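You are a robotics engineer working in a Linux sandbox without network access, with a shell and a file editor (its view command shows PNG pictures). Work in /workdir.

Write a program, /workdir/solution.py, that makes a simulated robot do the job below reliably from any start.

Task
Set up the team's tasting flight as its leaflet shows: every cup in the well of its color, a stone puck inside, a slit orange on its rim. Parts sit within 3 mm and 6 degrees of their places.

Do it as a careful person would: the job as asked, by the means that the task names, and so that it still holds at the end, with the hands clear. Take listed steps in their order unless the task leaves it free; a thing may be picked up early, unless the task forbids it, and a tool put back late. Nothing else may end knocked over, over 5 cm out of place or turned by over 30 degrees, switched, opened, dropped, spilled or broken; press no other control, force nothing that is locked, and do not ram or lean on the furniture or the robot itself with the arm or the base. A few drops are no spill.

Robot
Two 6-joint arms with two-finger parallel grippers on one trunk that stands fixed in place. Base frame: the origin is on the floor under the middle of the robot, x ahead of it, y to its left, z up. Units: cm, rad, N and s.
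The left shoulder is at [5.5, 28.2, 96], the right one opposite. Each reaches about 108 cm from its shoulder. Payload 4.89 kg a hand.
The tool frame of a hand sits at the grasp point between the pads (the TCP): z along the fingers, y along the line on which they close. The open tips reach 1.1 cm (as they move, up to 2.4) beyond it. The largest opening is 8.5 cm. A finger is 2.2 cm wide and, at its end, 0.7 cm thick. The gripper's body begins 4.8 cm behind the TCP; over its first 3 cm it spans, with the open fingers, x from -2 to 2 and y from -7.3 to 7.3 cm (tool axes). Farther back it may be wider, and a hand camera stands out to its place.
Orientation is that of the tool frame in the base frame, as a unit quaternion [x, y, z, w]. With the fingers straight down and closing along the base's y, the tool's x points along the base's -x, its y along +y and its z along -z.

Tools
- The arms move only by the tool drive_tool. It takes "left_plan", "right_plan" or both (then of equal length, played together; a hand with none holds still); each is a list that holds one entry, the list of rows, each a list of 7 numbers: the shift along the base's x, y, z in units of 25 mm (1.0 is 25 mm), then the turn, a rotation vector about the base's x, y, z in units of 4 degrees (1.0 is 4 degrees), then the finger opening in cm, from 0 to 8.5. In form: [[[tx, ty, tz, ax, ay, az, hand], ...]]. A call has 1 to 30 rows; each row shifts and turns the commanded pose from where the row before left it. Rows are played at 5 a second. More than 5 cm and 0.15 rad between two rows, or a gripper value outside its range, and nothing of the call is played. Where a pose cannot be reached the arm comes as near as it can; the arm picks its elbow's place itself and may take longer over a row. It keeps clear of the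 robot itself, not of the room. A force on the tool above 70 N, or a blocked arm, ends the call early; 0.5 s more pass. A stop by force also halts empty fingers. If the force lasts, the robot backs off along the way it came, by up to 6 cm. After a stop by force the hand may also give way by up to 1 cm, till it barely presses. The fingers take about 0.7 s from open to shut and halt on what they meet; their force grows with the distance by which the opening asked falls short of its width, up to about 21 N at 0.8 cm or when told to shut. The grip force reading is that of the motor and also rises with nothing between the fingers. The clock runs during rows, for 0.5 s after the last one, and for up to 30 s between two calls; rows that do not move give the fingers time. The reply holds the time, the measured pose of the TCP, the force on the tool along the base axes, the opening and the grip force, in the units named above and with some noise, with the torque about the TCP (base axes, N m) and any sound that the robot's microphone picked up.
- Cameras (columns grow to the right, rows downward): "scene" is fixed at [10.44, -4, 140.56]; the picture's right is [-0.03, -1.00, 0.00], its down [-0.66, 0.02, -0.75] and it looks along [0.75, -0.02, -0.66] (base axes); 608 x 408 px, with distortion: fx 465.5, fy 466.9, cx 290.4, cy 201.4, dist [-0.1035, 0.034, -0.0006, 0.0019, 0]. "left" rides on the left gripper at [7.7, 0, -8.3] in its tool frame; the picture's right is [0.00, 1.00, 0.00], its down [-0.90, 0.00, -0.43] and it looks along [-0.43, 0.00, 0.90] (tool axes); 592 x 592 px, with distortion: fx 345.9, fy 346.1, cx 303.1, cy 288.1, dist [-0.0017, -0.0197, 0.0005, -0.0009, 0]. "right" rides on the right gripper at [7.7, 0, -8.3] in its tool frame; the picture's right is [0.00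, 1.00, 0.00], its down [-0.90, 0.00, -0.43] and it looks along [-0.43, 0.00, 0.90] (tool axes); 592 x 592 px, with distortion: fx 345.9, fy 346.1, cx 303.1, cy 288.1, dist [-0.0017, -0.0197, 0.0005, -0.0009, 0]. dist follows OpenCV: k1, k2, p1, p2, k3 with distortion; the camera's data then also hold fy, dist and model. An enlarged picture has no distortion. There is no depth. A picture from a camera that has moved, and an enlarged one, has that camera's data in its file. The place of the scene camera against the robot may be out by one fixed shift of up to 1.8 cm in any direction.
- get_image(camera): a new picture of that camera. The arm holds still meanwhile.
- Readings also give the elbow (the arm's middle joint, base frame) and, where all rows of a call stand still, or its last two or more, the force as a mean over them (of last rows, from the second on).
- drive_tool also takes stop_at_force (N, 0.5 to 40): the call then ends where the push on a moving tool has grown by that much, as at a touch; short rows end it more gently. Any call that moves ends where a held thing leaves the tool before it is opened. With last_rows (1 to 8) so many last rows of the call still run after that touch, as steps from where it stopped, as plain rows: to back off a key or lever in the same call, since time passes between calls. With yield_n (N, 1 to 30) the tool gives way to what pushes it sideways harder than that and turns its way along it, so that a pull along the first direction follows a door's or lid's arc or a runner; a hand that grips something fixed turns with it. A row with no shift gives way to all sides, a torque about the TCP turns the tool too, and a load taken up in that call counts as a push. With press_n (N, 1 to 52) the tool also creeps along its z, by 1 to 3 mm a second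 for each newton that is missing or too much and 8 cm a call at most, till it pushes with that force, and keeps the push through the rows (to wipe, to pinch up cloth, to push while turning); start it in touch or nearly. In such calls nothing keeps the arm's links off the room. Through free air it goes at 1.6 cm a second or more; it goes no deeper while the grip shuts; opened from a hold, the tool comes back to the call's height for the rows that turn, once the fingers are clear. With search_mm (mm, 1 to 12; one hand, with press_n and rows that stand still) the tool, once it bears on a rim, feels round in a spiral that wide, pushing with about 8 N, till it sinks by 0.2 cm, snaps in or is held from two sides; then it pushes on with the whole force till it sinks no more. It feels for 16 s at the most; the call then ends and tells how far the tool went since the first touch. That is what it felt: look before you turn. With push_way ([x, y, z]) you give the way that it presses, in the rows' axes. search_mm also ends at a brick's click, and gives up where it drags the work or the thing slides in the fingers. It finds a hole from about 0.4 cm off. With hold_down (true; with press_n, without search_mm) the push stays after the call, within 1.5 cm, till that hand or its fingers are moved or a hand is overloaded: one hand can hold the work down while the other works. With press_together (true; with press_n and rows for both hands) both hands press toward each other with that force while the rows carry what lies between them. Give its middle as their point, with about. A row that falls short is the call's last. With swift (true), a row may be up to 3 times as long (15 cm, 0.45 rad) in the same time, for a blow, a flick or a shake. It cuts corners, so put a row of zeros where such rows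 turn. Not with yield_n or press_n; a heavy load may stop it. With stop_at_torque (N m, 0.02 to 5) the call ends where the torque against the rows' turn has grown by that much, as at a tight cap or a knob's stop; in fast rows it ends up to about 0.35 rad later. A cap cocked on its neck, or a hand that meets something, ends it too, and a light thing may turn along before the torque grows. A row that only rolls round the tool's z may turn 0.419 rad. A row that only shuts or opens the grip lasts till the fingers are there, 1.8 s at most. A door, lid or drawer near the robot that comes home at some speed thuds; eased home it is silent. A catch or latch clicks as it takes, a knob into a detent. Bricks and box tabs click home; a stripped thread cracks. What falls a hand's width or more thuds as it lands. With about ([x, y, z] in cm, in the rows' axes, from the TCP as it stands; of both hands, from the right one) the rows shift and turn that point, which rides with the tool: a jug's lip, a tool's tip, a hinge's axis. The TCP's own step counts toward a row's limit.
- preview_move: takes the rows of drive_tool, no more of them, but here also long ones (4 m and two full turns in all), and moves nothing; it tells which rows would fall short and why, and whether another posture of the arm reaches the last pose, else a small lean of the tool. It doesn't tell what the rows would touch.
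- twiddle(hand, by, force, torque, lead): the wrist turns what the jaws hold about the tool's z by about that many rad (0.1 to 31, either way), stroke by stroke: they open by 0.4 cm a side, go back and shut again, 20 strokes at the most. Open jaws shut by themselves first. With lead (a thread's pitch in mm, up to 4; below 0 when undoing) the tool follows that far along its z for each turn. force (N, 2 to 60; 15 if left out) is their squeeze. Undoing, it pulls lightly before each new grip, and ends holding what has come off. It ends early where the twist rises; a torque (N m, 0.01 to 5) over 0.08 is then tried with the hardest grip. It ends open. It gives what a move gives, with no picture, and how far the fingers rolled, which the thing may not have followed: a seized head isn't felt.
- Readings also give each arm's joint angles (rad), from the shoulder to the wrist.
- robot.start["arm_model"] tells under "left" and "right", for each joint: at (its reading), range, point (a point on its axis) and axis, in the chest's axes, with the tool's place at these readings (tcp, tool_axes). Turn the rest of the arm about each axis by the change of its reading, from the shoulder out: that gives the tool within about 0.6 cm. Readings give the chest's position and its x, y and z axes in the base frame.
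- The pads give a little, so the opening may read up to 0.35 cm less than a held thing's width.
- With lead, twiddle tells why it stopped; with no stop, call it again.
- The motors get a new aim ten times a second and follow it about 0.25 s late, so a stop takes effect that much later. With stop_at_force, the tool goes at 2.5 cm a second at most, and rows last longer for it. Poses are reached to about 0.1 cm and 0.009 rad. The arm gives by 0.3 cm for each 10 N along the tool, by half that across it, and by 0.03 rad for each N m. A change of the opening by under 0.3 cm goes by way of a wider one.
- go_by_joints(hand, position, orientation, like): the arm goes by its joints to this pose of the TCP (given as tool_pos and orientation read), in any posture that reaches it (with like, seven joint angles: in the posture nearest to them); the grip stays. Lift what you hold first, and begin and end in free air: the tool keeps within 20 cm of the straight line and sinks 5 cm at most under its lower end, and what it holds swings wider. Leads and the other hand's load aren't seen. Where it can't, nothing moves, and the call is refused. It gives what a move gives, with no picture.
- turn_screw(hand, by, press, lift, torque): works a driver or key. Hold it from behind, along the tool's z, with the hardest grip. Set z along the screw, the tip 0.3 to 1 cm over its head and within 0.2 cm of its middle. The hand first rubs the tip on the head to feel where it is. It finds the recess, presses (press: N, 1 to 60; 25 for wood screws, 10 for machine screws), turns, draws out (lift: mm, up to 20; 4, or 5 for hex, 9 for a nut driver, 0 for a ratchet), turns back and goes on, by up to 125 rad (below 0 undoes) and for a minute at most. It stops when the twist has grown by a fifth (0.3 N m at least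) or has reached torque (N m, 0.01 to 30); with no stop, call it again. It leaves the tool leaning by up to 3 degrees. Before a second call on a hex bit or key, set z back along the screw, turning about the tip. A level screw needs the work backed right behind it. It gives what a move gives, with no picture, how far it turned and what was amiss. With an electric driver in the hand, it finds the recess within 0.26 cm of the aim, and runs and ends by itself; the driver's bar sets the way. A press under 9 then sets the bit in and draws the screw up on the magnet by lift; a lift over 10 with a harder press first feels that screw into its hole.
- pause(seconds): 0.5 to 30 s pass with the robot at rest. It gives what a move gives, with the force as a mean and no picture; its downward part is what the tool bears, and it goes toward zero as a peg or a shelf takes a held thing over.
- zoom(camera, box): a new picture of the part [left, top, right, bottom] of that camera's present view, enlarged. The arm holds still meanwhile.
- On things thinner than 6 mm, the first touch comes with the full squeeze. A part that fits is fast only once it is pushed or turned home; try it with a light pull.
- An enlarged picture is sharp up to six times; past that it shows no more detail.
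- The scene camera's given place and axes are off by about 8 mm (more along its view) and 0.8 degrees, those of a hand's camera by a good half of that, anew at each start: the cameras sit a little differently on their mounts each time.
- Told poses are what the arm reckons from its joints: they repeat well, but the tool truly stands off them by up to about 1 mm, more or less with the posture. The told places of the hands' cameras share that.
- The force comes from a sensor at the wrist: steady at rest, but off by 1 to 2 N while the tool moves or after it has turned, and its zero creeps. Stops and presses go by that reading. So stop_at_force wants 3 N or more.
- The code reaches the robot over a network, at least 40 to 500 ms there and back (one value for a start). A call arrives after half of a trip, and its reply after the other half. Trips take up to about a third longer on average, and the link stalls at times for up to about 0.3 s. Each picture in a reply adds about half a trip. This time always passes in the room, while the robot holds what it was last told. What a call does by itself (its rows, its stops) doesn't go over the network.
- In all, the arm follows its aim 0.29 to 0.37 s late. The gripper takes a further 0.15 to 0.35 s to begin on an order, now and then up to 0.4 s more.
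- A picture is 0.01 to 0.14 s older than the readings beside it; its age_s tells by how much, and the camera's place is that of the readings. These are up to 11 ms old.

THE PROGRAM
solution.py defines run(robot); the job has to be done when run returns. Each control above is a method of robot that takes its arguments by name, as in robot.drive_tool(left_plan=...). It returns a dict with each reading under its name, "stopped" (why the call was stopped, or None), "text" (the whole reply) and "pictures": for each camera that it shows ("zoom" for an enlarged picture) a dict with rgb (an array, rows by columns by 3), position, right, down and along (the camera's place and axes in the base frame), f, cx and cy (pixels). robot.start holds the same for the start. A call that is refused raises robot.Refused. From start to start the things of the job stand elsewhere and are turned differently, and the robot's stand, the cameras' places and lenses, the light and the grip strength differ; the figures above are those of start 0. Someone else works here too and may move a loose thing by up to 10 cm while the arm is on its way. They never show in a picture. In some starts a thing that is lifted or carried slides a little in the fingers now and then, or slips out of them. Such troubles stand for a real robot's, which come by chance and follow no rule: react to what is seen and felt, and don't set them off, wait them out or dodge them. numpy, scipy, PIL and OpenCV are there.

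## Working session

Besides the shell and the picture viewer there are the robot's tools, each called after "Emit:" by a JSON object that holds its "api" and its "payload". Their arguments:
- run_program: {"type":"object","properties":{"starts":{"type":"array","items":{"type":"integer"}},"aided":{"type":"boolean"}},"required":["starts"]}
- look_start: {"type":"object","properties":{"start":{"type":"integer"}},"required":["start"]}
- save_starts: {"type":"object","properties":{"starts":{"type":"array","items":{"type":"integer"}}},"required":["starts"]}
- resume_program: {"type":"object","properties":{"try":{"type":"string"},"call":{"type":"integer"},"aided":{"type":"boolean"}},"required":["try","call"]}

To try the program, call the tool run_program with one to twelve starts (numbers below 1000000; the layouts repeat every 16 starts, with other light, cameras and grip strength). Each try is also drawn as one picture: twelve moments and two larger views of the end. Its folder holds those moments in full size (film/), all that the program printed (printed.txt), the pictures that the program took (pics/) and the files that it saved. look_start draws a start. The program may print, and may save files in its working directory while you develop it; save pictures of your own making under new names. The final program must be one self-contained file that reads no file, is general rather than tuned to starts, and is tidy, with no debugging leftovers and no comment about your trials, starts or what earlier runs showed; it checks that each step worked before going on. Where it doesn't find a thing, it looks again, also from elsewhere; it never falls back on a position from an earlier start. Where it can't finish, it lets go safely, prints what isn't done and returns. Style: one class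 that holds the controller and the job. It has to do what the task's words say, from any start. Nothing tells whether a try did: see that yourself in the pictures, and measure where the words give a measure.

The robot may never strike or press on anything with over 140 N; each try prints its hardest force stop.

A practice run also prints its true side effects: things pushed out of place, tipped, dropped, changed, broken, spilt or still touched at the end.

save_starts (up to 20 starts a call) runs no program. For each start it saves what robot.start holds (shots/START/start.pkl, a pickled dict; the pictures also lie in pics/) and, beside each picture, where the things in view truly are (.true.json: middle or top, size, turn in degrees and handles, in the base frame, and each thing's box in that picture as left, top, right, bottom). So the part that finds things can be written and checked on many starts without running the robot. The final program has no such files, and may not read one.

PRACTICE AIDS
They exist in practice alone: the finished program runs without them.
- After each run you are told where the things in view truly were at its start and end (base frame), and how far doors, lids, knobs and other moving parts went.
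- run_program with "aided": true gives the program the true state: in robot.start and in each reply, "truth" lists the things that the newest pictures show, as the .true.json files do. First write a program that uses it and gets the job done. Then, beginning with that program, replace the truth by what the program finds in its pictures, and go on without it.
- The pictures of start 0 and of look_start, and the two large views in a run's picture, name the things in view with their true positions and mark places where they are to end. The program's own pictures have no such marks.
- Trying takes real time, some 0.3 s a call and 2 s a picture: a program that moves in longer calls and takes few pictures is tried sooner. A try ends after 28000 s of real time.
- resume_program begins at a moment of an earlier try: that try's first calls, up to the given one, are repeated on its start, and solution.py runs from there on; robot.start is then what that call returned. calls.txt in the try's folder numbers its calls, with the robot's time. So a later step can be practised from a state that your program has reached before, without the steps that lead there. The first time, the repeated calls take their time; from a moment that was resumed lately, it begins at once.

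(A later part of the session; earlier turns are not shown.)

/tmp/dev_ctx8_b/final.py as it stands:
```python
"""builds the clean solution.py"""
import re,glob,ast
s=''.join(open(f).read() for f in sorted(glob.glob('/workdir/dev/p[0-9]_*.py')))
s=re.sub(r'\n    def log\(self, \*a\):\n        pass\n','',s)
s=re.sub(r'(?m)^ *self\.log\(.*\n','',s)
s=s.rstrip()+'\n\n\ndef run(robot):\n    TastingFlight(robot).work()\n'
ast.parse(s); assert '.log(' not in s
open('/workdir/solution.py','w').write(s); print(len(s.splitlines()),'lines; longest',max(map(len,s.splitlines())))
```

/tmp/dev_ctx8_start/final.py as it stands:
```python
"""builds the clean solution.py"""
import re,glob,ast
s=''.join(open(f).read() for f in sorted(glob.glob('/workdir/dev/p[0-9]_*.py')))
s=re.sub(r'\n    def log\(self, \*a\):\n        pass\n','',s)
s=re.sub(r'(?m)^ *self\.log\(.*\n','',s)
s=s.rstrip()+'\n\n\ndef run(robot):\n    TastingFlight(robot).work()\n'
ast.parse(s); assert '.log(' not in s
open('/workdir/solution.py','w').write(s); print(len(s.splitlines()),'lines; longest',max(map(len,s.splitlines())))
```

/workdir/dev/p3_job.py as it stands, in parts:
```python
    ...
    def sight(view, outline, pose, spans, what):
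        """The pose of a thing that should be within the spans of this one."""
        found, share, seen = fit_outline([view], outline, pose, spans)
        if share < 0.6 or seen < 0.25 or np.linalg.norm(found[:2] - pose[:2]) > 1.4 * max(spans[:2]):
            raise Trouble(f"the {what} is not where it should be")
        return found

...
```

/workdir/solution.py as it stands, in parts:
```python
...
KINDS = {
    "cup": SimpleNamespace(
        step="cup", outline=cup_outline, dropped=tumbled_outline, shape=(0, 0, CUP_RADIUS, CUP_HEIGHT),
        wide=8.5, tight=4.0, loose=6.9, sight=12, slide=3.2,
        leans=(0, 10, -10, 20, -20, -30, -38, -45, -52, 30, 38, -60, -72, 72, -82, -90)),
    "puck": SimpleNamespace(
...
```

```bash
cd /workdir; for s in 151 152 175; do echo == $s; sed -n '/TIPPED/,$p' runs/032_start$s/trace.txt | grep "^take\|TROUBLE\|ODD .\|shove\|SLIDE\|push\|  left\|fingers\|STOP\|fit .* cup" | head -16 | cut -c1-170 | sed 's/  */ /g;s/the force on the tool changed by as much as was asked; the c//'; done; grep -B8 -A1 TROUBLE runs/032_start153/trace.txt | cut -c1-200; grep -A4 "^take" runs/032_start153/trace.txt | tail -12 | cut -c1-170
```

```text
== 151
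 TROUBLE tipped
ODD b[ 9.37 10.77 2.6 ] y6.0 t90
take cup call 131 t300 right lean -72 cost 2.3 [ 88.85 -12.23 76.6 276.64 90. ] -> [ 84.16 -6.35 75.3 270.03 30. ]
 fingers 4.0: gap 5.13 grip 35.2 F[0.2 0.2 0.4]
 fit 138 cup [ 84.19 -17.59 85.41 -90.39 29.68] d[ 0.06 -0. 1.3 0. -0.21] 0.89/0.76
 call 140 STOP  [ 84.19 -5.21 80.04 -89.85 -41.95] F[1.3 1. 0.7] gap 5.13
 fingers 6.9: gap 6.95 grip 0.1 F[0.8 0.7 0.2]
 fit 143 cup [84.21 -6.65 74. 0. 0. ] d[ 0.05 -0.3 0. 0. 0. ] 1.00/0.99
take cup call 143 t367 right lean -0 cost 0.1 [ 84.21 -6.65 74. 330. 0. ] -> [ 68.32 -4.66 74.9 340. 0. ]
 fit 145 cup [ 84.21 -6.63 74. 330. 0. ] d[-0.01 0.01 0. 0. 0. ] 0.96/1.00
 fit 148 cup [ 84.22 -6.63 74. 330. 0. ] d[0. 0.01 0. 0. 0. ] 0.90/0.85
 fingers 4.0: gap 5.19 grip 34.9 F[-0.8 0.2 1. ]
 fit 152 cup [ 71.46 -5.88 83.71 -20.04 -0.68] d[-0.03 -0. 1.42 0. -0.52] 0.82/0.62
 call 155 STOP  [ 68.33 -4.68 79.17 -20.04 -0.13] F[-0.7 -0.3 0.3] gap 5.19
 left 0.02
 fingers 6.9: gap 6.89 grip 0.1 F[-1.1 -0.4 0.5]
== 152
 TROUBLE tipped
ODD b[-15.73 -12.24 2.6 ] y-51.0 t90
take cup call 135 t318 right lean -90 cost 4.1 [56.75 -6.48 76.6 38.36 90. ] -> [ 64.38 -14.91 75.3 305. 29.54]
 fingers 4.0: gap 5.14 grip 38.0 F[-0.1 -0.3 0.6]
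 fit 142 cup [ 73.16 -27.57 85.41 -55.35 29.44] d[ 0.03 0. 1.34 0. -0.02] 0.88/0.79
 call 145 STOP  [ 63.85 -14.19 79.76 -55.24 -60.4 ] F[0.1 0.3 0.9] gap 5.14
 fingers 6.9: gap 6.96 grip 0.1 F[ 0. 0. -0.2]
 fit 148 cup [ 64.69 -15.36 74. 0. 0. ] d[ 0.31 -0.45 0. 0. 0. ] 1.00/0.71
take cup call 148 t385 left lean -0 cost 0.0 [ 64.69 -15.36 74. 320. 0. ] -> [ 68.34 -4.73 74.9 330. 0. ]
 fit 151 cup [ 64.6 -15.19 74. 320. 0. ] d[-0.18 0.07 0. 0. 0. ] 0.97/1.00
 fit 154 cup [ 64.58 -15.24 74. 320. 0. ] d[ 0.02 -0.05 0. 0. 0. ] 0.91/1.00
 fingers 4.0: gap 5.14 grip 37.9 F[ 0.4 -0.3 0.4]
 fit 158 cup [ 71.32 -6.35 83.73 -30.27 1.27] d[0.07 0. 1.4 0. 1.34] 0.81/0.77
 call 162 STOP  [ 68.34 -4.7 79.28 -29.66 0.22] F[ 0.4 -0.4 0.5] gap 5.14
 left -0.01
 fingers 6.9: gap 6.96 grip 0.1 F[ 0. -0.4 0. ]
== 175
 TROUBLE tipped
ODD b[ 5.93 -9.69 2.6 ] y-132.0 t90
take cup call 126 t300 left lean -90 cost 4.4 [ 68.84 37.18 76.6 139.22 90. ] -> [ 48.97 35.1 75.3 349.72 29.54]
 fingers 4.0: gap 5.12 grip 24.6 F[-0.1 -0.2 0.1]
 fit 133 cup [ 64.23 32.29 85.31 -10.39 29.6 ] d[0.05 0. 1.3 0. 0.11] 0.88/0.81
 call 135 STOP  [ 48.24 35.19 79.78 -10.33 -60.39] F[0.2 0.4 0.7] gap 5.12
 fingers 6.9: gap 6.96 grip 0.1 F[0.3 0.3 0.3]
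 fit 138 cup [49.6 34.98 74. 0. 0. ] d[ 0.63 -0.12 0. 0. 0. ] 1.00/0.91
take cup call 138 t368 left lean -0 cost 0.0 [51.44 60.55 74. 40. 0. ] -> [73.42 44.98 74.9 20. 0. ]
 fit 140 cup [51.54 60.51 74. 40. 0. ] d[ 0.05 -0.09 0. 0. 0. ] 0.96/1.00
 fit 143 cup [51.57 60.55 74. 40. 0. ] d[0.04 0. 0. 0. 0. ] 0.90/1.00
 fingers 4.0: gap 5.2 grip 24.5 F[-0.4 -0.7 0.7]
 fit 147 cup [76.62 46.09 83.78 20.04 -0.64] d[-0.05 0. 1.46 0. -0.66] 0.87/0.76
 call 151 STOP  [73.39 44.93 79.19 20.04 0.02] F[-0.1 -0.1 1.3] gap 5.2
 left -0.02
 fingers 6.9: gap 6.88 grip 0.0 F[-0.1 0. -0.3]
  fit 67 well [ 76.72 -20.08  74.     0.     0.  ] d[0.04 0.02 0.   0.   0.  ] 0.96/1.00
  call 71 STOP the force on the tool changed by as much as was asked; the c [ 76.64 -20.15  79.26   9.76   0.23] F[0.  0.2 0.9] gap 5.21
  left 0.01
  fingers 6.9: gap 6.92 grip 0.1 F[-0.3 -0.3 -0.1]
  fit 74 cup [ 76.75 -20.09  74.9   10.     0.  ] d[ 0.03 -0.02  0.    0.    0.  ] 0.96/1.00
take cup call 74 t164 right lean -38 cost 1.9 [ 80.82  -1.75  74.   290.     0.  ] -> [ 54.69  -9.42  77.4  336.64  78.  ]
  fit 76 cup [ 80.73  -1.77  74.   290.     0.  ] d[-0.02 -0.09  0.    0.    0.  ] 0.95/1.00
  call 78 STOP the force on the tool changed by as much as was asked; the c [ 80.71  -1.75  79.41 -69.81 -37.73] F[0.3 0.4 0.2] gap 8.51
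  TROUBLE the hand met something over the cup
survey call 79 t177
--
take cup call 98 t208 right lean -0 cost 0.0 [77.55 -7.34 74.   10.    0.  ] -> [ 82.61 -26.07  74.9    0.     0.  ]
  fit 100 cup [77.64 -7.3  74.   10.    0.  ] d[0.09 0.03 0.   0.   0.  ] 0.96/1.00
  fit 103 cup [77.68 -7.3  74.   10.    0.  ] d[ 0.04 -0.01  0.    0.    0.  ] 0.95/0.86
  fingers 4.0: gap 5.21 grip 20.5 F[-0.9 -0.8  0.4]
  fit 107 cup [ 85.88 -26.08  83.69  -0.11  -0.65] d[-0.03  0.    1.44  0.   -0.53] 0.94/0.65
--
take cup call 114 t243 right lean -0 cost 0.2 [ 86.9  -10.14  74.   300.     0.  ] -> [ 58.91  -2.25  74.9  320.     0.  ]
  fit 116 cup [ 86.94 -10.09  74.   300.     0.  ] d[-0.02  0.06  0.    0.    0.  ] 0.96/1.00
  fit 119 cup [ 86.96 -10.18  74.   300.     0.  ] d[ 0.09 -0.03  0.    0.    0.  ] 0.91/0.85
  fingers 4.0: gap 5.15 grip 20.8 F[0.  0.1 1.4]
  fit 123 cup [ 61.45  -4.43  83.82 -39.99  -0.47] d[-0.   -0.    1.53  0.   -0.56] 0.87/0.60
```

```bash
cd /workdir && ls dev && grep -n "span" dev/p3_job.py | head -40
```

```text
b_dropall.py
b_drops.py
b_err.py
b_fall.py
b_full.py
b_lying.py
b_right.py
b_topple.py
common.py
ed.py
final.py
lib0.py
lib1.py
m1.py
mk.sh
mkb.sh
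mkres.py
mont.py
old_p2.txt
old_p3.txt
p0_head.py
p1_ctrl.py
p2_see.py
p3_job.py
t1.py
t10.py
t11.py
t12.py
t13.py
t14.py
t15.py
t16.py
t17.py
t18.py
t19.py
t2.py
t20.py
t21.py
t22.py
t23.py
t3.py
t30.py
t31.py
t32.py
t33.py
t34.py
t35.py
t36.py
t37.py
t38.py
t39.py
t4.py
t40.py
t41.py
t42.py
t43.py
t44.py
t45.py
t46.py
t47.py
t48.py
t49.py
t5.py
t50.py
t51.py
t52.py
t53.py
t6.py
t60.py
t61.py
t62.py
t63.py
t64.py
t65.py
t66.py
t67.py
t68.py
t69.py
t7.py
t70.py
t71.py
t72.py
t73.py
t74.py
t75.py
t76.py
t77.py
t78.py
t79.py
t8.py
t80.py
t81.py
t82.py
t83.py
t84.py
t85.py
t86.py
t87.py
t9.py
t_board.py
t_board2.py
x_base.py
x_collect.py
x_dev.py
x_drop.py
x_drop_body.py
x_res.py
x_seat.py
x_seat_body.py
x_tmp.py
272:    def sight(view, outline, pose, spans, what):
273:        """The pose of a thing that should be within the spans of this one."""
274:        found, share, seen = fit_outline([view], outline, pose, spans)
275:        if share < 0.6 or seen < 0.25 or np.linalg.norm(found[:2] - pose[:2]) > 1.4 * max(spans[:2]):
298:            spans = [1, 1, 0, 0 if is_round(part.kind) else 8, 0]
299:            part.pose = self.sight(self.look(hand), outline, part.pose, spans, part.kind)
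```

```bash
cd /workdir && cat dev/p3_job.py
```

```text
    # ------------------------------------------------------------------ surveying

    def tour(self, hand, stations):
        """The views of one hand's camera from stations (target, distance, yaw, lean)."""
        self.park(self.other(hand))
        self.opening[hand] = OPEN
        views = []
        for station in stations:
            pose = self.viewpoint(hand, *station)
            if pose is not None:
                self.travel(hand, pose)
                views.append(self.look(hand))
        return views

    def heading(self, hand, point):
        return bearing(point - self.links[hand].base)

    def nearer_hand(self, point):
        return min(HANDS, key=lambda hand: np.linalg.norm(point[:2] - self.links[hand].base[:2]))

    def survey(self):
        """Look the whole work place over, calibrate the cameras, and list all parts."""
        for hand in HANDS:
            self.park(hand)
        views = [self.look("scene")]
        score, board = self.spot_board(views[0])
        self.log("spot", float(score))
        if score < 2.7:
            score, board = max((self.spot_board(self.look(hand)) for hand in HANDS), key=lambda found: found[0])
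        if score > 2.7 or self.board is None:
            self.board = board
        if self.board is None:
            raise Trouble("the board is not seen")
        for hand in HANDS:
            stations = [(self.on_board(x, 4), 42, self.board[2] + 90, -10) for x in (-15, 15)]
            if hand not in self.mount:
                heading = self.heading(hand, self.on_board(0))
                stations += [(self.on_board(0), 26, heading + roll, lean)
                             for roll, lean in ((80, 0), (0, 15), (-80, 0))]
            found = self.tour(hand, stations)
            if hand not in self.mount:
                self.calibrate(found)
            views += found
        if "scene" not in self.mount:
            self.calibrate(views[:1])
        settled = [part for well in self.find_board(views) for part in self.inspect(well)]
        self.take_stock(views, settled)
        if self.lacking("cup") or self.lacking("puck") or self.rack is None:
            for hand, side in zip(HANDS, (-1, 1)):
                spots = [self.on_board(side * x, y) for x, y in ((0, -8), (28, -8), (28, 16), (0, 16))]
                views += self.tour(hand, [(spot, 36, self.heading(hand, spot), -15) for spot in spots])
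            self.take_stock(views, settled)
        for step in STEPS:
            if self.lacking(step) and self.misses[step] < PATIENCE:
                self.search_fallen(step, self.lacking(step))

    def lacking(self, kind):
        return max(5 - sum(part.kind == kind for part in self.parts), 0)

    def search_fallen(self, step, count):
        """Look from close by for fallen parts: first where something went wrong, then all over the work place."""
        spots = [self.on_board(x, y) for x, y in itertools.product((27, 9, -9, -27), (-12, 6))]
        spots.sort(key=lambda spot: min((np.linalg.norm(spot - place) for place in self.mishaps), default=0))
        found = []
        for spot in self.mishaps[:2] + spots:
            hand = self.nearer_hand(spot)
            stations = [(spot + [0, 0, 2], 24, self.heading(hand, spot) + roll, 12) for roll in (-110, 0, 110)]
            ranked = sorted(found + self.find_fallen(step, self.tour(hand, stations), spot), key=lambda one: -one[0])
            found = [(score, part) for k, (score, part) in enumerate(ranked) if score > 0.63 and all(
                np.linalg.norm(middle_of(part) - middle_of(better)) > 1.0 for _, better in ranked[:k])][:count]
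            self.log("fallen", spot, [(round(float(score), 2), part.kind, part.pose) for score, part in ranked[:5]])
            if len(found) == count and found[-1][0] > 0.7:
                break
        for _, part in found:
            part.fallen = True
            self.parts.append(part)

    def close_up(self, well):
        """A view straight down into a well."""
        seat = self.place_of("cup", well)
        hand = self.nearer_hand(seat)
        views = self.tour(hand, [(seat[:3], 21, self.heading(hand, seat[:3]), -18)])
        if not views:
            raise Trouble("a cup cannot be looked into")
        return views[0]

    def inspect(self, well):
        """Look into this well. Returns the parts there."""
        seat, view = self.place_of("cup", well), self.close_up(well)
        pose, share, _ = fit_outline([view], rim_outline, seat, [1, 1, 0, 0, 0])
        if share < 0.55:
            return []
        votes = self.color_votes([view], pose)
        if votes[well] < 0.35:
            return [new_part("cup", pose, color=int(votes.argmax()))]
        cup = new_part("cup", pose, well if np.linalg.norm(pose - seat) < 0.42 else None, well)
        parts, place = [cup], self.place_on(cup, "orange")
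        pose, share, _ = fit_outline([view], orange_outline, place, [0.6, 0.6, 0, 14, 0])
        self.log("inspect", well, cup.pose - seat, pose - place, float(share))
        if share > 0.7:
            right = np.linalg.norm(pose[:2] - place[:2]) < 0.22 and abs(pose[3] - place[3]) < 4.5
            parts.append(new_part("orange", pose, well if right else None))
            hide(view, hull("orange", pose, 0.12))
        lies, pose = self.find_puck_in(view, cup)
        self.log("puck lies", lies, pose - cup.pose)
        if lies:
            parts.append(new_part("puck", pose, well))
            parts[-1].centred = lies == "flat" and np.linalg.norm(pose[:2] - cup.pose[:2]) < 0.18
        return parts

    def take_stock(self, views, settled):
        """List the parts that the views show beside those in the wells."""
        self.parts = list(settled)
        self.leaflet = self.find_leaflet(views) or self.leaflet
        self.rack = self.find_rack(views)
        self.parts += self.find_cups(views, [color for color in range(5) if all(one.color != color for one in settled)])
        self.parts += [new_part("puck", pose) for pose in self.find_pucks(views)]
        untouched = [slot for slot in self.slots() if not self.tries(slot)]
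        self.parts += [new_part("orange", slot) for slot in untouched[:self.lacking("orange")]]

    # ------------------------------------------------------------------ planning

    def placed(self, kind, well):
        return next((part for part in self.parts if part.kind == kind and part.well == well), None)

    def place_on(self, cup, kind):
        """The pose in which a puck or an orange is let go over this cup."""
        rim = cup.pose[:3] + [0, 0, CUP_HEIGHT]
        if kind == "puck":
            return np.array([*rim[:2], rim[2] + 0.2 - TIP_HEIGHT, 0, 0])
        yaw = self.board[2] + ORANGE_BEARING
        return np.array([*(rim + turn(2, yaw) @ [RIM_MIDDLE, 0, -SLIT_DEPTH]), yaw, 0])

    def place_of(self, kind, well):
        if kind == "cup":
            return np.array([*self.on_board((well - 2) * WELL_PITCH, 0, WELL_FLOOR), 0, 0])
        return self.place_on(self.placed("cup", well), kind)

    def hover(self, hand, kind, poses, grip):
        """The poses of the hand that would hold the part at carrying height over these poses."""
        poses = np.array(poses, float)
        poses[..., 2] = self.ceiling() + KINDS[kind].slide
        return self.within_reach(hand, holding(poses, grip))

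    def lookout(self, hand, kind, poses, grip):
        """The poses of the hand at carrying height from which its camera sees these poses past a held part."""
        hands = self.hover(hand, kind, poses, grip)
        axes, angle = tool_axes(hands), KINDS[kind].sight + 0.2 * np.maximum(-hands[..., 4], 0)
        eye, ray = hands[..., :3] + axes @ CAMERA, (axes @ turn(1, -angle))[..., 2]
        target = poses[..., :3] + [0, 0, 1]
        hands[..., :3] += target - eye - ray * (target - eye)[..., 2:] / ray[..., 2:]
        return self.within_reach(hand, hands)

    def furniture(self):
        """The shapes of the board and the rack."""
        rack = [] if self.rack is None else [prism(self.rack[:3], [3.5, 11.5, RACK_TOP], self.rack[3])]
        return board_shapes(self.on_board, self.board[2]) + rack

    def effort(self, hand, part, poses, grip, opening):
        """How awkward it is for the hand to have the part at each pose (inf: impossible), and its wrist's roll."""
        low, high = holding(poses, grip), self.hover(hand, part.kind, poses, grip)
        corner = low + UP * np.minimum(high[:, 2:3] - low[:, 2:3], STRAIGHT)
        way = np.vstack([low, (low + corner) / 2, corner, (corner + high) / 2, high,
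                         self.lookout(hand, part.kind, poses, grip)])
        apart = [(np.linalg.norm(one.pose[:2] - poses[0, :2]), shape_of(one)) for one in self.parts if one is not part]
        supports = self.fixtures()[:1] + [shape for distance, shape in apart if distance < 2.7 and opening]
        others = self.fixtures()[1:] + [shape for distance, shape in apart if 2.7 <= distance < 25]
        (others if part.kind in ("cup", "puck") else supports).extend(self.furniture())
        room = self.clearance(hand, way, hand_balls(opening), others, False).reshape(6, -1).min(0)
        fingers = np.vstack([hand_balls(min(width_of(part.kind), opening)), hand_balls(opening)])
        rests = self.clearance(hand, low, fingers, supports, False) < 0
        arm = self.posture(hand, way)
        bend = arm.bend.reshape(6, -1).min(0)
        cost = 3 * np.clip(1.6 - room, 0, 2) ** 2 + 0.05 * np.maximum(32 - bend, 0) + 0.02 * np.abs(low[:, 4])
        return np.where((room < 0.25) | rests, np.inf, cost), arm.roll[:len(poses)]

    def graspable(self, part, shift):
        """Whether a hand could take the part if it were shifted so."""
        poses, opening = alike_poses(part.kind, part.pose + [*shift, 0, 0]), opening_round(part)
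        return any(np.isfinite(self.effort(hand, part, poses, planned_grip(part.kind, lean), opening)[0]).any()
                   for lean, hand in itertools.product(KINDS[part.kind].leans, HANDS))

    def plan(self, part, goal):
        """The least awkward way to take the part and to put it at the goal, or None."""
        kind, plans = KINDS[part.kind], []
        starts, goals = alike_poses(part.kind, part.pose), alike_poses(part.kind, goal)
        for lean, hand in itertools.product(kind.leans, HANDS):
            if plans and min(plan.cost for plan in plans) < 0.04 * abs(lean):
                break
            grip = planned_grip(part.kind, lean)
            taking, roll = self.effort(hand, part, starts, grip, opening_round(part))
            if not np.isfinite(taking).any():
                continue
            putting, end_roll = self.effort(hand, part, goals, grip, kind.loose)
            costs = (taking[:, None] + putting + 0.002 * np.abs(roll[:, None] - end_roll)
                     + 0.001 * (np.abs(roll[:, None]) + np.abs(end_roll)))
            first, last = np.unravel_index(costs.argmin(), costs.shape)
            if np.isfinite(costs[first, last]):
                plans.append(SimpleNamespace(part=part, hand=hand, grip=grip, cost=costs[first, last], well=None,
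                                             start=starts[first], goal=goals[last]))
        return min(plans, key=lambda plan: plan.cost, default=None)

    def free_spots(self, part):
        """Poses on the table beside the board where the part would rest free."""
        shapes = [shape_of(one) for one in self.parts if one is not part] + self.fixtures()[1:] + self.furniture()
        lean = np.copysign(90, part.pose[4])
        z, yaw, lean = (ORANGE_THICK / 2, lean, lean) if part.kind == "slice" else (0, ORANGE_BEARING, 0)
        points = [self.on_board(x, y, z) for x, y in itertools.product(range(-24, 25, 4), (-10, 10, 14))]
        return [np.array([*point, self.board[2] + yaw, lean]) for point in points
                if min(prism_distance(shape, point + [0, 0, 0.5]) for shape in shapes) > 4.6]

    def relay(self, part, goal):
        """A plan that brings the part to a spot from which it can be put at the goal, or None."""
        plans = []
        for spot in self.free_spots(part):
            first, stands = self.plan(part, spot), part.pose
            part.pose = spot
            second = first and self.plan(part, goal)
            part.pose = stands
            if second:
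                first.cost += second.cost
                plans.append(first)
        return min(plans, key=lambda plan: plan.cost, default=None)

    def righting(self, step):
        """A plan that stands a fallen part on the table, or lays it where the hand has the room for that; or None."""
        for part in [part for part in self.parts if part.fallen or part.kind == "slice"]:
            if part.kind == step == "orange" and abs(part.pose[4]) < 8:
                part.kind, part.pose = "slice", np.array([*part.pose[:3], part.pose[3] + 90, 0])
            if (step, part.kind) == ("orange", "slice"):
                z, yaws, lean = RIGHTED_HEIGHT if part.pose[4] else 0.1, (90, 135, 45), 0
            elif step == part.kind == "cup" and abs(part.pose[4]) > 8:
                lean = RIGHTED_LEAN * (abs(part.pose[4]) > 45)
                z, yaws = CUP_RADIUS * np.sin(np.radians(lean)), range(0, 360, 45 if lean else 360)
            else:
                continue
            spots = sorted(self.free_spots(part), key=lambda spot: np.linalg.norm(spot[:2] - self.on_board(6, -20)[:2]))
            goals = [np.array([*spot[:2], TABLE + z, self.board[2] + yaw, lean]) for spot in spots[:5] for yaw in yaws]
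            plans = [plan for plan in (self.plan(part, goal) for goal in goals) if plan]
            plan = min(plans, key=lambda plan: plan.cost, default=None) or (goals and self.relay(part, goals[0]))
            if plan:
                return plan
        return None

    def choose(self, kind, wells):
        """Share the loose parts out among the wells. Returns the plan to begin with, or None.

        Fallen parts go first, then easy ones, but a cup that needs a leaning hand goes before the board fills up.
        """
        parts = [part for part in self.parts if part.kind == kind and part.well is None]
        plans, costs = {}, np.full((len(parts), len(wells)), 1000.0)
        for (i, part), (j, well) in itertools.product(enumerate(parts), enumerate(wells)):
            if kind != "cup" or part.color == well:
                plans[i, j] = self.plan(part, self.place_of(kind, well))
                costs[i, j] = plans[i, j].cost if plans[i, j] else 100
        urgency = {pair: 0.12 * abs(plan.grip[4]) * (kind == "cup") + 20 * plan.part.fallen
                   for pair, plan in plans.items() if plan}
        for i, j in sorted(zip(*linear_sum_assignment(costs)), key=lambda pair: costs[pair] - urgency.get(pair, 0)):
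            if 6 < costs[i, j] < 1000:
                relay = self.relay(parts[i], self.place_of(kind, wells[j]))
                if relay and relay.cost + 2 < costs[i, j]:
                    return relay
            if plans.get((i, j)):
< truncated lines 265-333 >
...ide(plan, view)
        self.hide_load(plan, view)
        if plan.well is not None and kind == "cup":
            goal[:2] = self.sight(view, well_outline, [*goal[:2], TABLE, 0, 0], [1, 1, 0, 0, 0], "well")[:2]
        elif plan.well is not None:
            cup = self.placed("cup", plan.well)
            cup.pose = self.sight(view, rim_outline, cup.pose, [0.5, 0.5, 0, 0, 0], "cup")
            goal[:3] = self.place_on(cup, kind)[:3]
        if self.glide(hand, [(self.hover(hand, kind, goal, plan.grip), 2.0)]):
            raise Trouble(f"the {kind} did not arrive")
        return goal

    def release(self, plan, goal):
        """Let the load go, and look at it from above."""
        hand, part = plan.hand, plan.part
        self.check_hold(plan)
        self.set_fingers(hand, KINDS[part.kind].loose)
        self.load[hand], part.pose, part.well = None, goal, plan.well
        self.lift(hand, self.hover(hand, part.kind, goal, plan.grip) + UP * 0.5)
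        return self.look(hand)

    def set_down(self, plan):
        """Put the load on the table, where one that is being righted settles upright."""
        part, goal = plan.part, self.approach(plan)
        if not -0.9 < self.lower(plan.hand, holding(goal, plan.grip), 0.8, 1.0) < 1.0:
            raise Trouble(f"the {part.kind} did not come down on the table")
        view = self.release(plan, goal)
        if part.kind == "slice" and not goal[4]:
            part.kind, goal = "orange", np.array([*goal[:2], TABLE, goal[3] + 90, 0])
        elif part.kind == "cup":
            goal = np.array([*goal[:2], TABLE, 0, 0])
        part.pose = self.sight(view, KINDS[part.kind].outline, goal, [0.6, 0.6, 0, 0, 0], part.kind)

    def put_cup(self, plan):
        """Lower the cup into its well; where it meets the well's edge, go the way that the edge pushes it."""
        hand, goal = plan.hand, self.approach(plan)
        free, aim = np.array(self.stand(hand, 2)[hand + "_force"]), goal.copy()
        for _ in range(6):
            seated = self.unwound(hand, holding(aim, plan.grip))[0]
            left = self.lower(hand, seated, 1.3, 0.8, force=5.0)
            self.check_hold(plan)
            self.log("left", left)
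            if left < 0.3:
                break
            self.play(hand, [seated + UP * (left - 0.25)], rest=2)
            push = self.state[hand + "_force"] - free
            self.play(hand, [seated + UP * (left + 0.4)], rest=1)
            self.log("push", push)
            if np.hypot(*push[:2]) > 1.5:
                aim[:2] += 0.1 * push[:2] / np.hypot(*push[:2])
            self.follow_slide(plan, self.look(hand))
        else:
            raise Trouble("the cup did not go into its well")
        plan.part.pose = self.sight(self.release(plan, goal), cup_outline, goal, [0.25, 0.25, 0, 0, 0], "placed cup")

    def put_puck(self, plan):
        """The fingers do not fit into the cup beside a puck: they let it go at the rim."""
        hand, cup, goal = plan.hand, self.placed("cup", plan.well), self.approach(plan)
        if self.lower(hand, holding(goal, plan.grip), 0.4) > 0.4:
            raise Trouble("the puck met something over the cup")
        self.sight(self.hide_load(plan, self.look(hand)), rim_outline, cup.pose, [0.3, 0.3, 0, 0, 0], "cup")
        self.centre_puck(plan.part, self.release(plan, goal))

    def centre_puck(self, puck, view):
        """Bring a puck flat into the middle of its cup."""
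        cup = self.placed("cup", puck.well)
        for strokes in range(8):
            cup.pose = self.sight(view, rim_outline, cup.pose, [0.3, 0.3, 0, 0, 0], "cup")
            lies, puck.pose = self.find_puck_in(view, cup)
            middle = cup.pose[:3] + [0, 0, CUP_FLOOR]
            way = middle - puck.pose[:3]
            self.log("puck lies", lies, way)
            puck.centred = lies == "flat" and np.linalg.norm(way) < min(0.11 + 0.02 * strokes, 0.17)
            if puck.centred:
                return
            if lies is None:
                raise Trouble("the puck is not in its cup")
            if lies == "edgewise":
                axis = turn(2, puck.pose[3])[:, 1]
                axis *= np.sign(axis @ way) or 1
                view = self.stroke(puck, [middle - 0.95 * axis + [0, 0, 2 * PUCK_RADIUS]], 2.05 * axis,
                                   yaws=puck.pose[3] + np.array([0, 180]))
            else:
                view = self.stroke(puck, [middle - way / 2 + [0, 0, PUCK_HEIGHT]], 1.1 * way)
        raise Trouble("the puck does not come to the middle of its cup")

    def shove(self, part):
        """Draw a fallen part that the fingers cannot get round toward open room."""
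        points, middle = hull(part.kind, part.pose, 0), middle_of(part)
        shapes = [shape_of(one) for one in self.parts if one is not part] + self.fixtures()[1:] + self.furniture()
        ways = np.vstack([circle(length, 0, 24)[:, :3] for length in (4, 7, 10)])
        paths = middle + np.linspace(0, 1, 11)[:, None, None] * ways
        paths[..., 2] = points[:, 2].min() + 0.6
        walls = [shape for shape in shapes if shape[0][2] + shape[2][2] > paths[0, 0, 2]]
        gaps = np.min([prism_distance(shape, paths) for shape in walls], axis=0)
        room = np.min([prism_distance(shape, paths[-1] * [1, 1, 0] + [0, 0, TABLE]) for shape in shapes], axis=0)
        lengths = np.linalg.norm(ways, axis=1)
        unrolling = np.abs(ways @ upright(part.pose)[:, {"slice": 0, "orange": 1}.get(part.kind, 2)]) / lengths
        merit = np.minimum(room, 5) - 8 * np.maximum(np.minimum(gaps[0], 2.5) - gaps.min(0), 0) + 3 * unrolling
        merit -= 0.1 * (lengths + ways[:, 0])
        way = ways[max(np.argsort(-merit)[:24], key=lambda k: merit[k] + 4 * self.graspable(part, ways[k]))]
        top = middle[2] + ORANGE_THICK / 2 if part.kind == "slice" and part.pose[4] else points[:, 2].max()
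        self.log("shove", part.kind, part.pose, way)
        spots = [[*middle[:2], top] + way / np.linalg.norm(way) * ahead for ahead in (0, 0.8)]
        self.stroke(part, spots, way, force=6.0)

    def stroke(self, part, spots, way, yaws=range(0, 360, 10), force=3.0):
        """Press the shut fingers on one of these spots of the part, draw them along the way, and look again."""
        poses, options = np.array([[*spot, yaw, 0] for spot in spots for yaw in yaws], float), []
        for lean, hand in itertools.product(KINDS["puck"].leans, HANDS):
            costs, roll = self.effort(hand, part, poses, touch_grip(lean), 0.0)
            here = self.pose(hand)
            costs += 0.01 * np.linalg.norm(here[:3] - spots[0])
            costs += 0.002 * abs(roll - self.posture(hand, here[None]).roll)
            options.append((costs.min(), hand, lean, poses[costs.argmin()]))
        cost, hand, lean, pose = min(options, key=lambda option: option[0])
        if not np.isfinite(cost):
            raise Trouble(f"the fingers cannot get at the {part.kind}")
        grip = touch_grip(lean)
        touch = holding(pose, grip)
        self.park(self.other(hand))
        self.opening[hand] = 0.0
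        self.travel(hand, self.hover(hand, "puck", pose, grip))
        self.stand(hand, 3)
        self.glide(hand, [(touch + UP * 3.6, 1.5)])
        left = self.lower(hand, touch, 0.6, 0.5)
        self.log("touch", left)
        if not -0.45 < left < 1.8:
            raise Trouble(f"the fingers did not come down on the {part.kind}")
        self.glide(hand, [(touch + UP * left + [*way, 0, 0], max(0.08, np.linalg.norm(way) / 30))], press_n=force)
        self.glide(hand, [(self.pose(hand) + UP * 3.6, 0.8), (self.hover(hand, "puck", pose, grip), 1.5),
                          (self.lookout(hand, "puck", pose, grip), 2.5)])
        return self.look(hand)

    def put_orange(self, plan):
        """Feel along the orange for the spot where its slit takes the rim."""
        hand, orange, goal = plan.hand, plan.part, self.approach(plan)
        along = np.array([*turn(2, goal[3])[:, 0], 0, 0])
        for offset in (0, -0.1, 0.1, -0.2, 0.2, -0.3, 0.3, -0.42, 0.42):
            seated = holding(goal + offset * along, plan.grip)
            if offset:
                self.glide(hand, [(self.pose(hand) + UP * 0.5, 0.5), (seated + UP * (left + 0.5), 0.5)])
            left = self.lower(hand, seated, SLIT_DEPTH + 0.4, 0.5)
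            if 0.25 < left < 1.15:
                left = self.lower(hand, seated, left, 0.3, force=8.0)
            self.check_hold(plan)
            self.log("left", offset, left)
            if left < 1.15:
                break
        else:
            raise Trouble("the orange did not go onto the rim")
        orange.pose = self.sight(self.release(plan, goal), orange_outline, goal, [0.3, 0.3, 0, 6, 0], "placed orange")

    def fetch(self, plan):
        self.take(plan)
        if plan.well is None:
            self.set_down(plan)
        else:
            {"cup": self.put_cup, "puck": self.put_puck, "orange": self.put_orange}[plan.part.kind](plan)

    def rise(self, hand, height):
        pose = self.pose(hand)
        if pose[2] < height:
            self.glide(hand, [(pose + UP * min(3.6, height - pose[2]), 0.8),
                              (self.within_reach(hand, pose + UP * (height - pose[2])), 1.8)])

    def put_back(self, plan):
        """Stand the load on the table, at the least awkward spot that takes it."""
        hand, part, options = plan.hand, plan.part, []
        for spot in self.free_spots(part) + ([part.pose] if abs(part.pose[2] - TABLE) < 0.1 else []):
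            z, lean = (plan.goal if plan.well is None else spot)[[2, 4]]
            poses = np.array([[*spot[:2], z, part.pose[3] + yaw, lean] for yaw in range(0, 360, 30)])
            costs = self.effort(hand, part, poses, plan.grip, KINDS[part.kind].loose)[0]
            if np.isfinite(costs.min()):
                distance = np.linalg.norm(spot[:2] - self.pose(hand)[:2])
                options.append((costs.min() + 0.02 * distance, poses[costs.argmin()]))
        for _, goal in sorted(options, key=lambda option: option[0])[:4]:
            plan.goal, plan.well = goal, None
            try:
                self.rise(hand, self.hover(hand, part.kind, plan.goal, plan.grip)[2])
                self.set_down(plan)
            except Trouble as trouble:
                print(trouble)
            if not self.load[hand] or not self.holds(plan):
                return
        self.lower(hand, self.pose(hand) - UP * 15)

    def let_go(self):
        """Get both hands empty and clear of the work."""
        for hand in HANDS:
            if self.load[hand] and self.holds(self.load[hand]):
                self.put_back(self.load[hand])
            if self.load[hand]:
                gap = self.stand(hand, 2)[hand + "_finger_gap"]
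                self.set_fingers(hand, min(max(gap, width_of(self.load[hand].part.kind)) + 1.2, OPEN))
            self.load[hand] = None
            if self.board is not None and self.pose(hand)[2] < TABLE + 20:
                self.mishaps.insert(0, np.array([*self.pose(hand)[:2], TABLE]))
            self.rise(hand, self.ceiling() + 4.5)

    # ------------------------------------------------------------------ the job

    def wanting(self, kind):
        """The wells that lack a part of this kind and are ready for it."""
        return [well for well in range(5) if not self.placed(kind, well)
                and all(self.placed(earlier, well) for earlier in STEPS[:STEPS.index(kind)])]

    def undone(self):
        """What the flight still lacks, in words."""
        lacks = [f"the {kind} of the {color} well is not in its place"
                 for kind in STEPS for well, color in enumerate(HUES) if not self.placed(kind, well)]
        return lacks + [f"the puck of the {list(HUES)[puck.well]} well is not flat in the middle of its cup"
                        for puck in self.stray_pucks()]

    def stray_pucks(self):
        return [part for part in self.parts if part.kind == "puck" and part.well is not None and not part.centred]

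    def put_all(self, kind):
        """Put the parts of this kind into the wells that are ready for them."""
        for _ in range(4 * len(HUES)):
            if not self.wanting(kind):
                return
            plan = kind == "cup" and self.righting(kind) or self.choose(kind, self.wanting(kind))
            if plan is None:
                break
            self.fetch(plan)
            if plan.well is not None:
                self.misses[kind] = 0
        fallen = [part for part in self.parts if part.fallen and KINDS[part.kind].step == kind
                  and (kind != "cup" or abs(part.pose[4]) > 60)]
        if fallen:
            self.shove(fallen[self.misses[kind] % len(fallen)])
            raise Trouble(f"a fallen {kind} had to be drawn clear")
        self.misses[kind] += 2
        raise Trouble(f"no {kind} is found within reach")

    def centre_all(self):
        """Bring the pucks that are off into the middles of their cups, taking down an orange that is in the way."""
        for puck in self.stray_pucks():
            place = self.place_of("orange", puck.well)
            orange = next((part for part in self.parts
                           if part.kind == "orange" and np.linalg.norm(part.pose[:3] - place[:3]) < 1.5), None)
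            plan = orange and self.relay(orange, place)
            if plan:
                self.fetch(plan)
            if plan or not orange:
                self.centre_puck(puck, self.close_up(puck.well))

    def build(self):
        """Take the leaflet's steps in their order; a step that keeps failing is left. Returns whether any was due."""
        busy = False
        for step in ("cup", "puck", "centring", "orange"):
            if self.misses[step] < PATIENCE and (self.stray_pucks() if step == "centring" else self.wanting(step)):
                busy = True
                try:
                    self.centre_all() if step == "centring" else self.put_all(step)
                except Trouble:
                    self.misses[step] += 1
                    raise
        return busy

    def work(self):
        """Survey and build in turns, till a survey finds nothing more to do."""
        checked = False
        for _ in range(ROUNDS):
            try:
                self.let_go()
                self.survey()
                checked = not self.build()
            except (Trouble, self.robot.Refused) as trouble:
                print(f"{trouble}; looking again")
                self.log("TROUBLE", trouble)
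            if checked:
                break
        lacks = self.undone() + ([] if checked else ["the finished flight was not checked"])
        try:
            self.let_go()
            for hand in HANDS:
                self.park(hand)
        except (Trouble, self.robot.Refused) as trouble:
            lacks.append(f"the hands are not parked ({trouble})")
        print("Not done: " + "; ".join(lacks) if lacks else "The tasting flight is set up.")
```

```bash
cd /workdir && python3 - <<'E'
p='dev/p3_job.py'
s=open(p).read()
old='''        part.pose = self.sight(view, KINDS[part.kind].outline, goal, [0.6, 0.6, 0, 0, 0], part.kind)
'''
new='''        span = 0.9 if part.kind == "cup" else 0.6
        part.pose = self.sight(view, KINDS[part.kind].outline, goal, [span, span, 0, 0, 0], part.kind)
'''
assert s.count(old)==1
open(p,'w').write(s.replace(old,new))
E
python3 dev/final.py; wc -l solution.py; python3 -m py_compile solution.py && echo ok; grep -n "self.log\|open(\|pickle\|truth" solution.py | head; python3 -m pyflakes solution.py 2>/dev/null | head; cp solution.py /tmp/solution_final_v1.py; sed -n 255,335p dev/p3_job.py
```

```text
1709 lines; longest 120
1709 solution.py
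ok
                plans[i, j] = self.plan(part, self.place_of(kind, well))
                costs[i, j] = plans[i, j].cost if plans[i, j] else 100
        urgency = {pair: 0.12 * abs(plan.grip[4]) * (kind == "cup") + 20 * plan.part.fallen
                   for pair, plan in plans.items() if plan}
        for i, j in sorted(zip(*linear_sum_assignment(costs)), key=lambda pair: costs[pair] - urgency.get(pair, 0)):
            if 6 < costs[i, j] < 1000:
                relay = self.relay(parts[i], self.place_of(kind, wells[j]))
                if relay and relay.cost + 2 < costs[i, j]:
                    return relay
            if plans.get((i, j)):
                plans[i, j].well = wells[j]
                return plans[i, j]
        return self.righting(kind) if kind == "orange" else None

    # ------------------------------------------------------------------ handling

    @staticmethod
    def sight(view, outline, pose, spans, what):
        """The pose of a thing that should be within the spans of this one."""
        found, share, seen = fit_outline([view], outline, pose, spans)
        if share < 0.6 or seen < 0.25 or np.linalg.norm(found[:2] - pose[:2]) > 1.4 * max(spans[:2]):
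            raise Trouble(f"the {what} is not where it should be")
        return found

    def holds(self, plan):
        gap, force = (self.state[plan.hand + name] for name in ("_finger_gap", "_grasp_force"))
        return -0.45 < gap - width_of(plan.part.kind) < 0.3 and force > 2

    def check_hold(self, plan):
        if not self.holds(plan):
            raise Trouble(f"the {plan.part.kind} is not between the fingers")

    def take(self, plan):
        """Sight the part from above and again between the fingers, grip it and lift it."""
        hand, part, kind = plan.hand, plan.part, KINDS[plan.part.kind]
        racked = part.kind == "orange" and abs(plan.start[2] - TABLE - RACK_FLOOR) < 0.1
        outline = racked_outline if racked else kind.outline
        self.park(self.other(hand))
        self.opening[hand], part.pose = opening_round(part), plan.start
        self.travel(hand, self.lookout(hand, part.kind, part.pose, plan.grip))
        if kind.step == "orange":
            self.tried.append(part.pose[:3])
        if not part.fallen:
            spans = [1, 1, 0, 0 if is_round(part.kind) else 8, 0]
            part.pose = self.sight(self.look(hand), outline, part.pose, spans, part.kind)
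        above = self.hover(hand, part.kind, part.pose, plan.grip)
        self.glide(hand, [(above, 2.5)])
        if self.lower(hand, holding(part.pose, plan.grip)) > 0.25:
            raise Trouble(f"the hand met something over the {part.kind}")
        if not part.fallen:
            self.sight(self.look(hand), outline, part.pose, [0.3, 0.3, 0, 0, 0], part.kind)
        self.load[hand], part.fallen = plan, False
        self.set_fingers(hand, kind.tight)
        self.check_hold(plan)
        plan.grip = grip_of(self.pose(hand), part.pose) * [1, 0, 1, 0, 1]
        if self.lift(hand, above):
            raise Trouble(f"the {part.kind} did not come up")

    def follow_slide(self, plan, view):
        """Measure how far a held cup has slid in the fingers."""
        pose = self.pose(plan.hand)
        expected = carried(pose, plan.grip)
        slide = self.sight(view, cup_outline, expected - 1.4 * UP, [0.5, 0, 1.7, 0, 6], "held cup") - expected
        slide *= [np.hypot(*slide[:2]) > 0.22] * 2 + [slide[2] < -0.2, False, abs(slide[4]) > 3]
        self.log("SLIDE" if slide.any() else "leaflet", slide)
        plan.grip = grip_of(pose, expected + slide) * [1, 0, 1, 0, 1]

    def hide_load(self, plan, view):
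        hide(view, hull(plan.part.kind, carried(self.pose(plan.hand), plan.grip), 0.2))
        return view

    def approach(self, plan):
        """Carry the load over its place and look at both. Returns the pose that it is to get."""
        hand, kind, goal = plan.hand, plan.part.kind, plan.goal.copy()
        self.travel(hand, self.lookout(hand, kind, goal, plan.grip))
        self.check_hold(plan)
        view = self.look(hand)
        if kind == "cup":
            self.follow_slide(plan, view)
        self.hide_load(plan, view)
        if plan.well is not None and kind == "cup":
```

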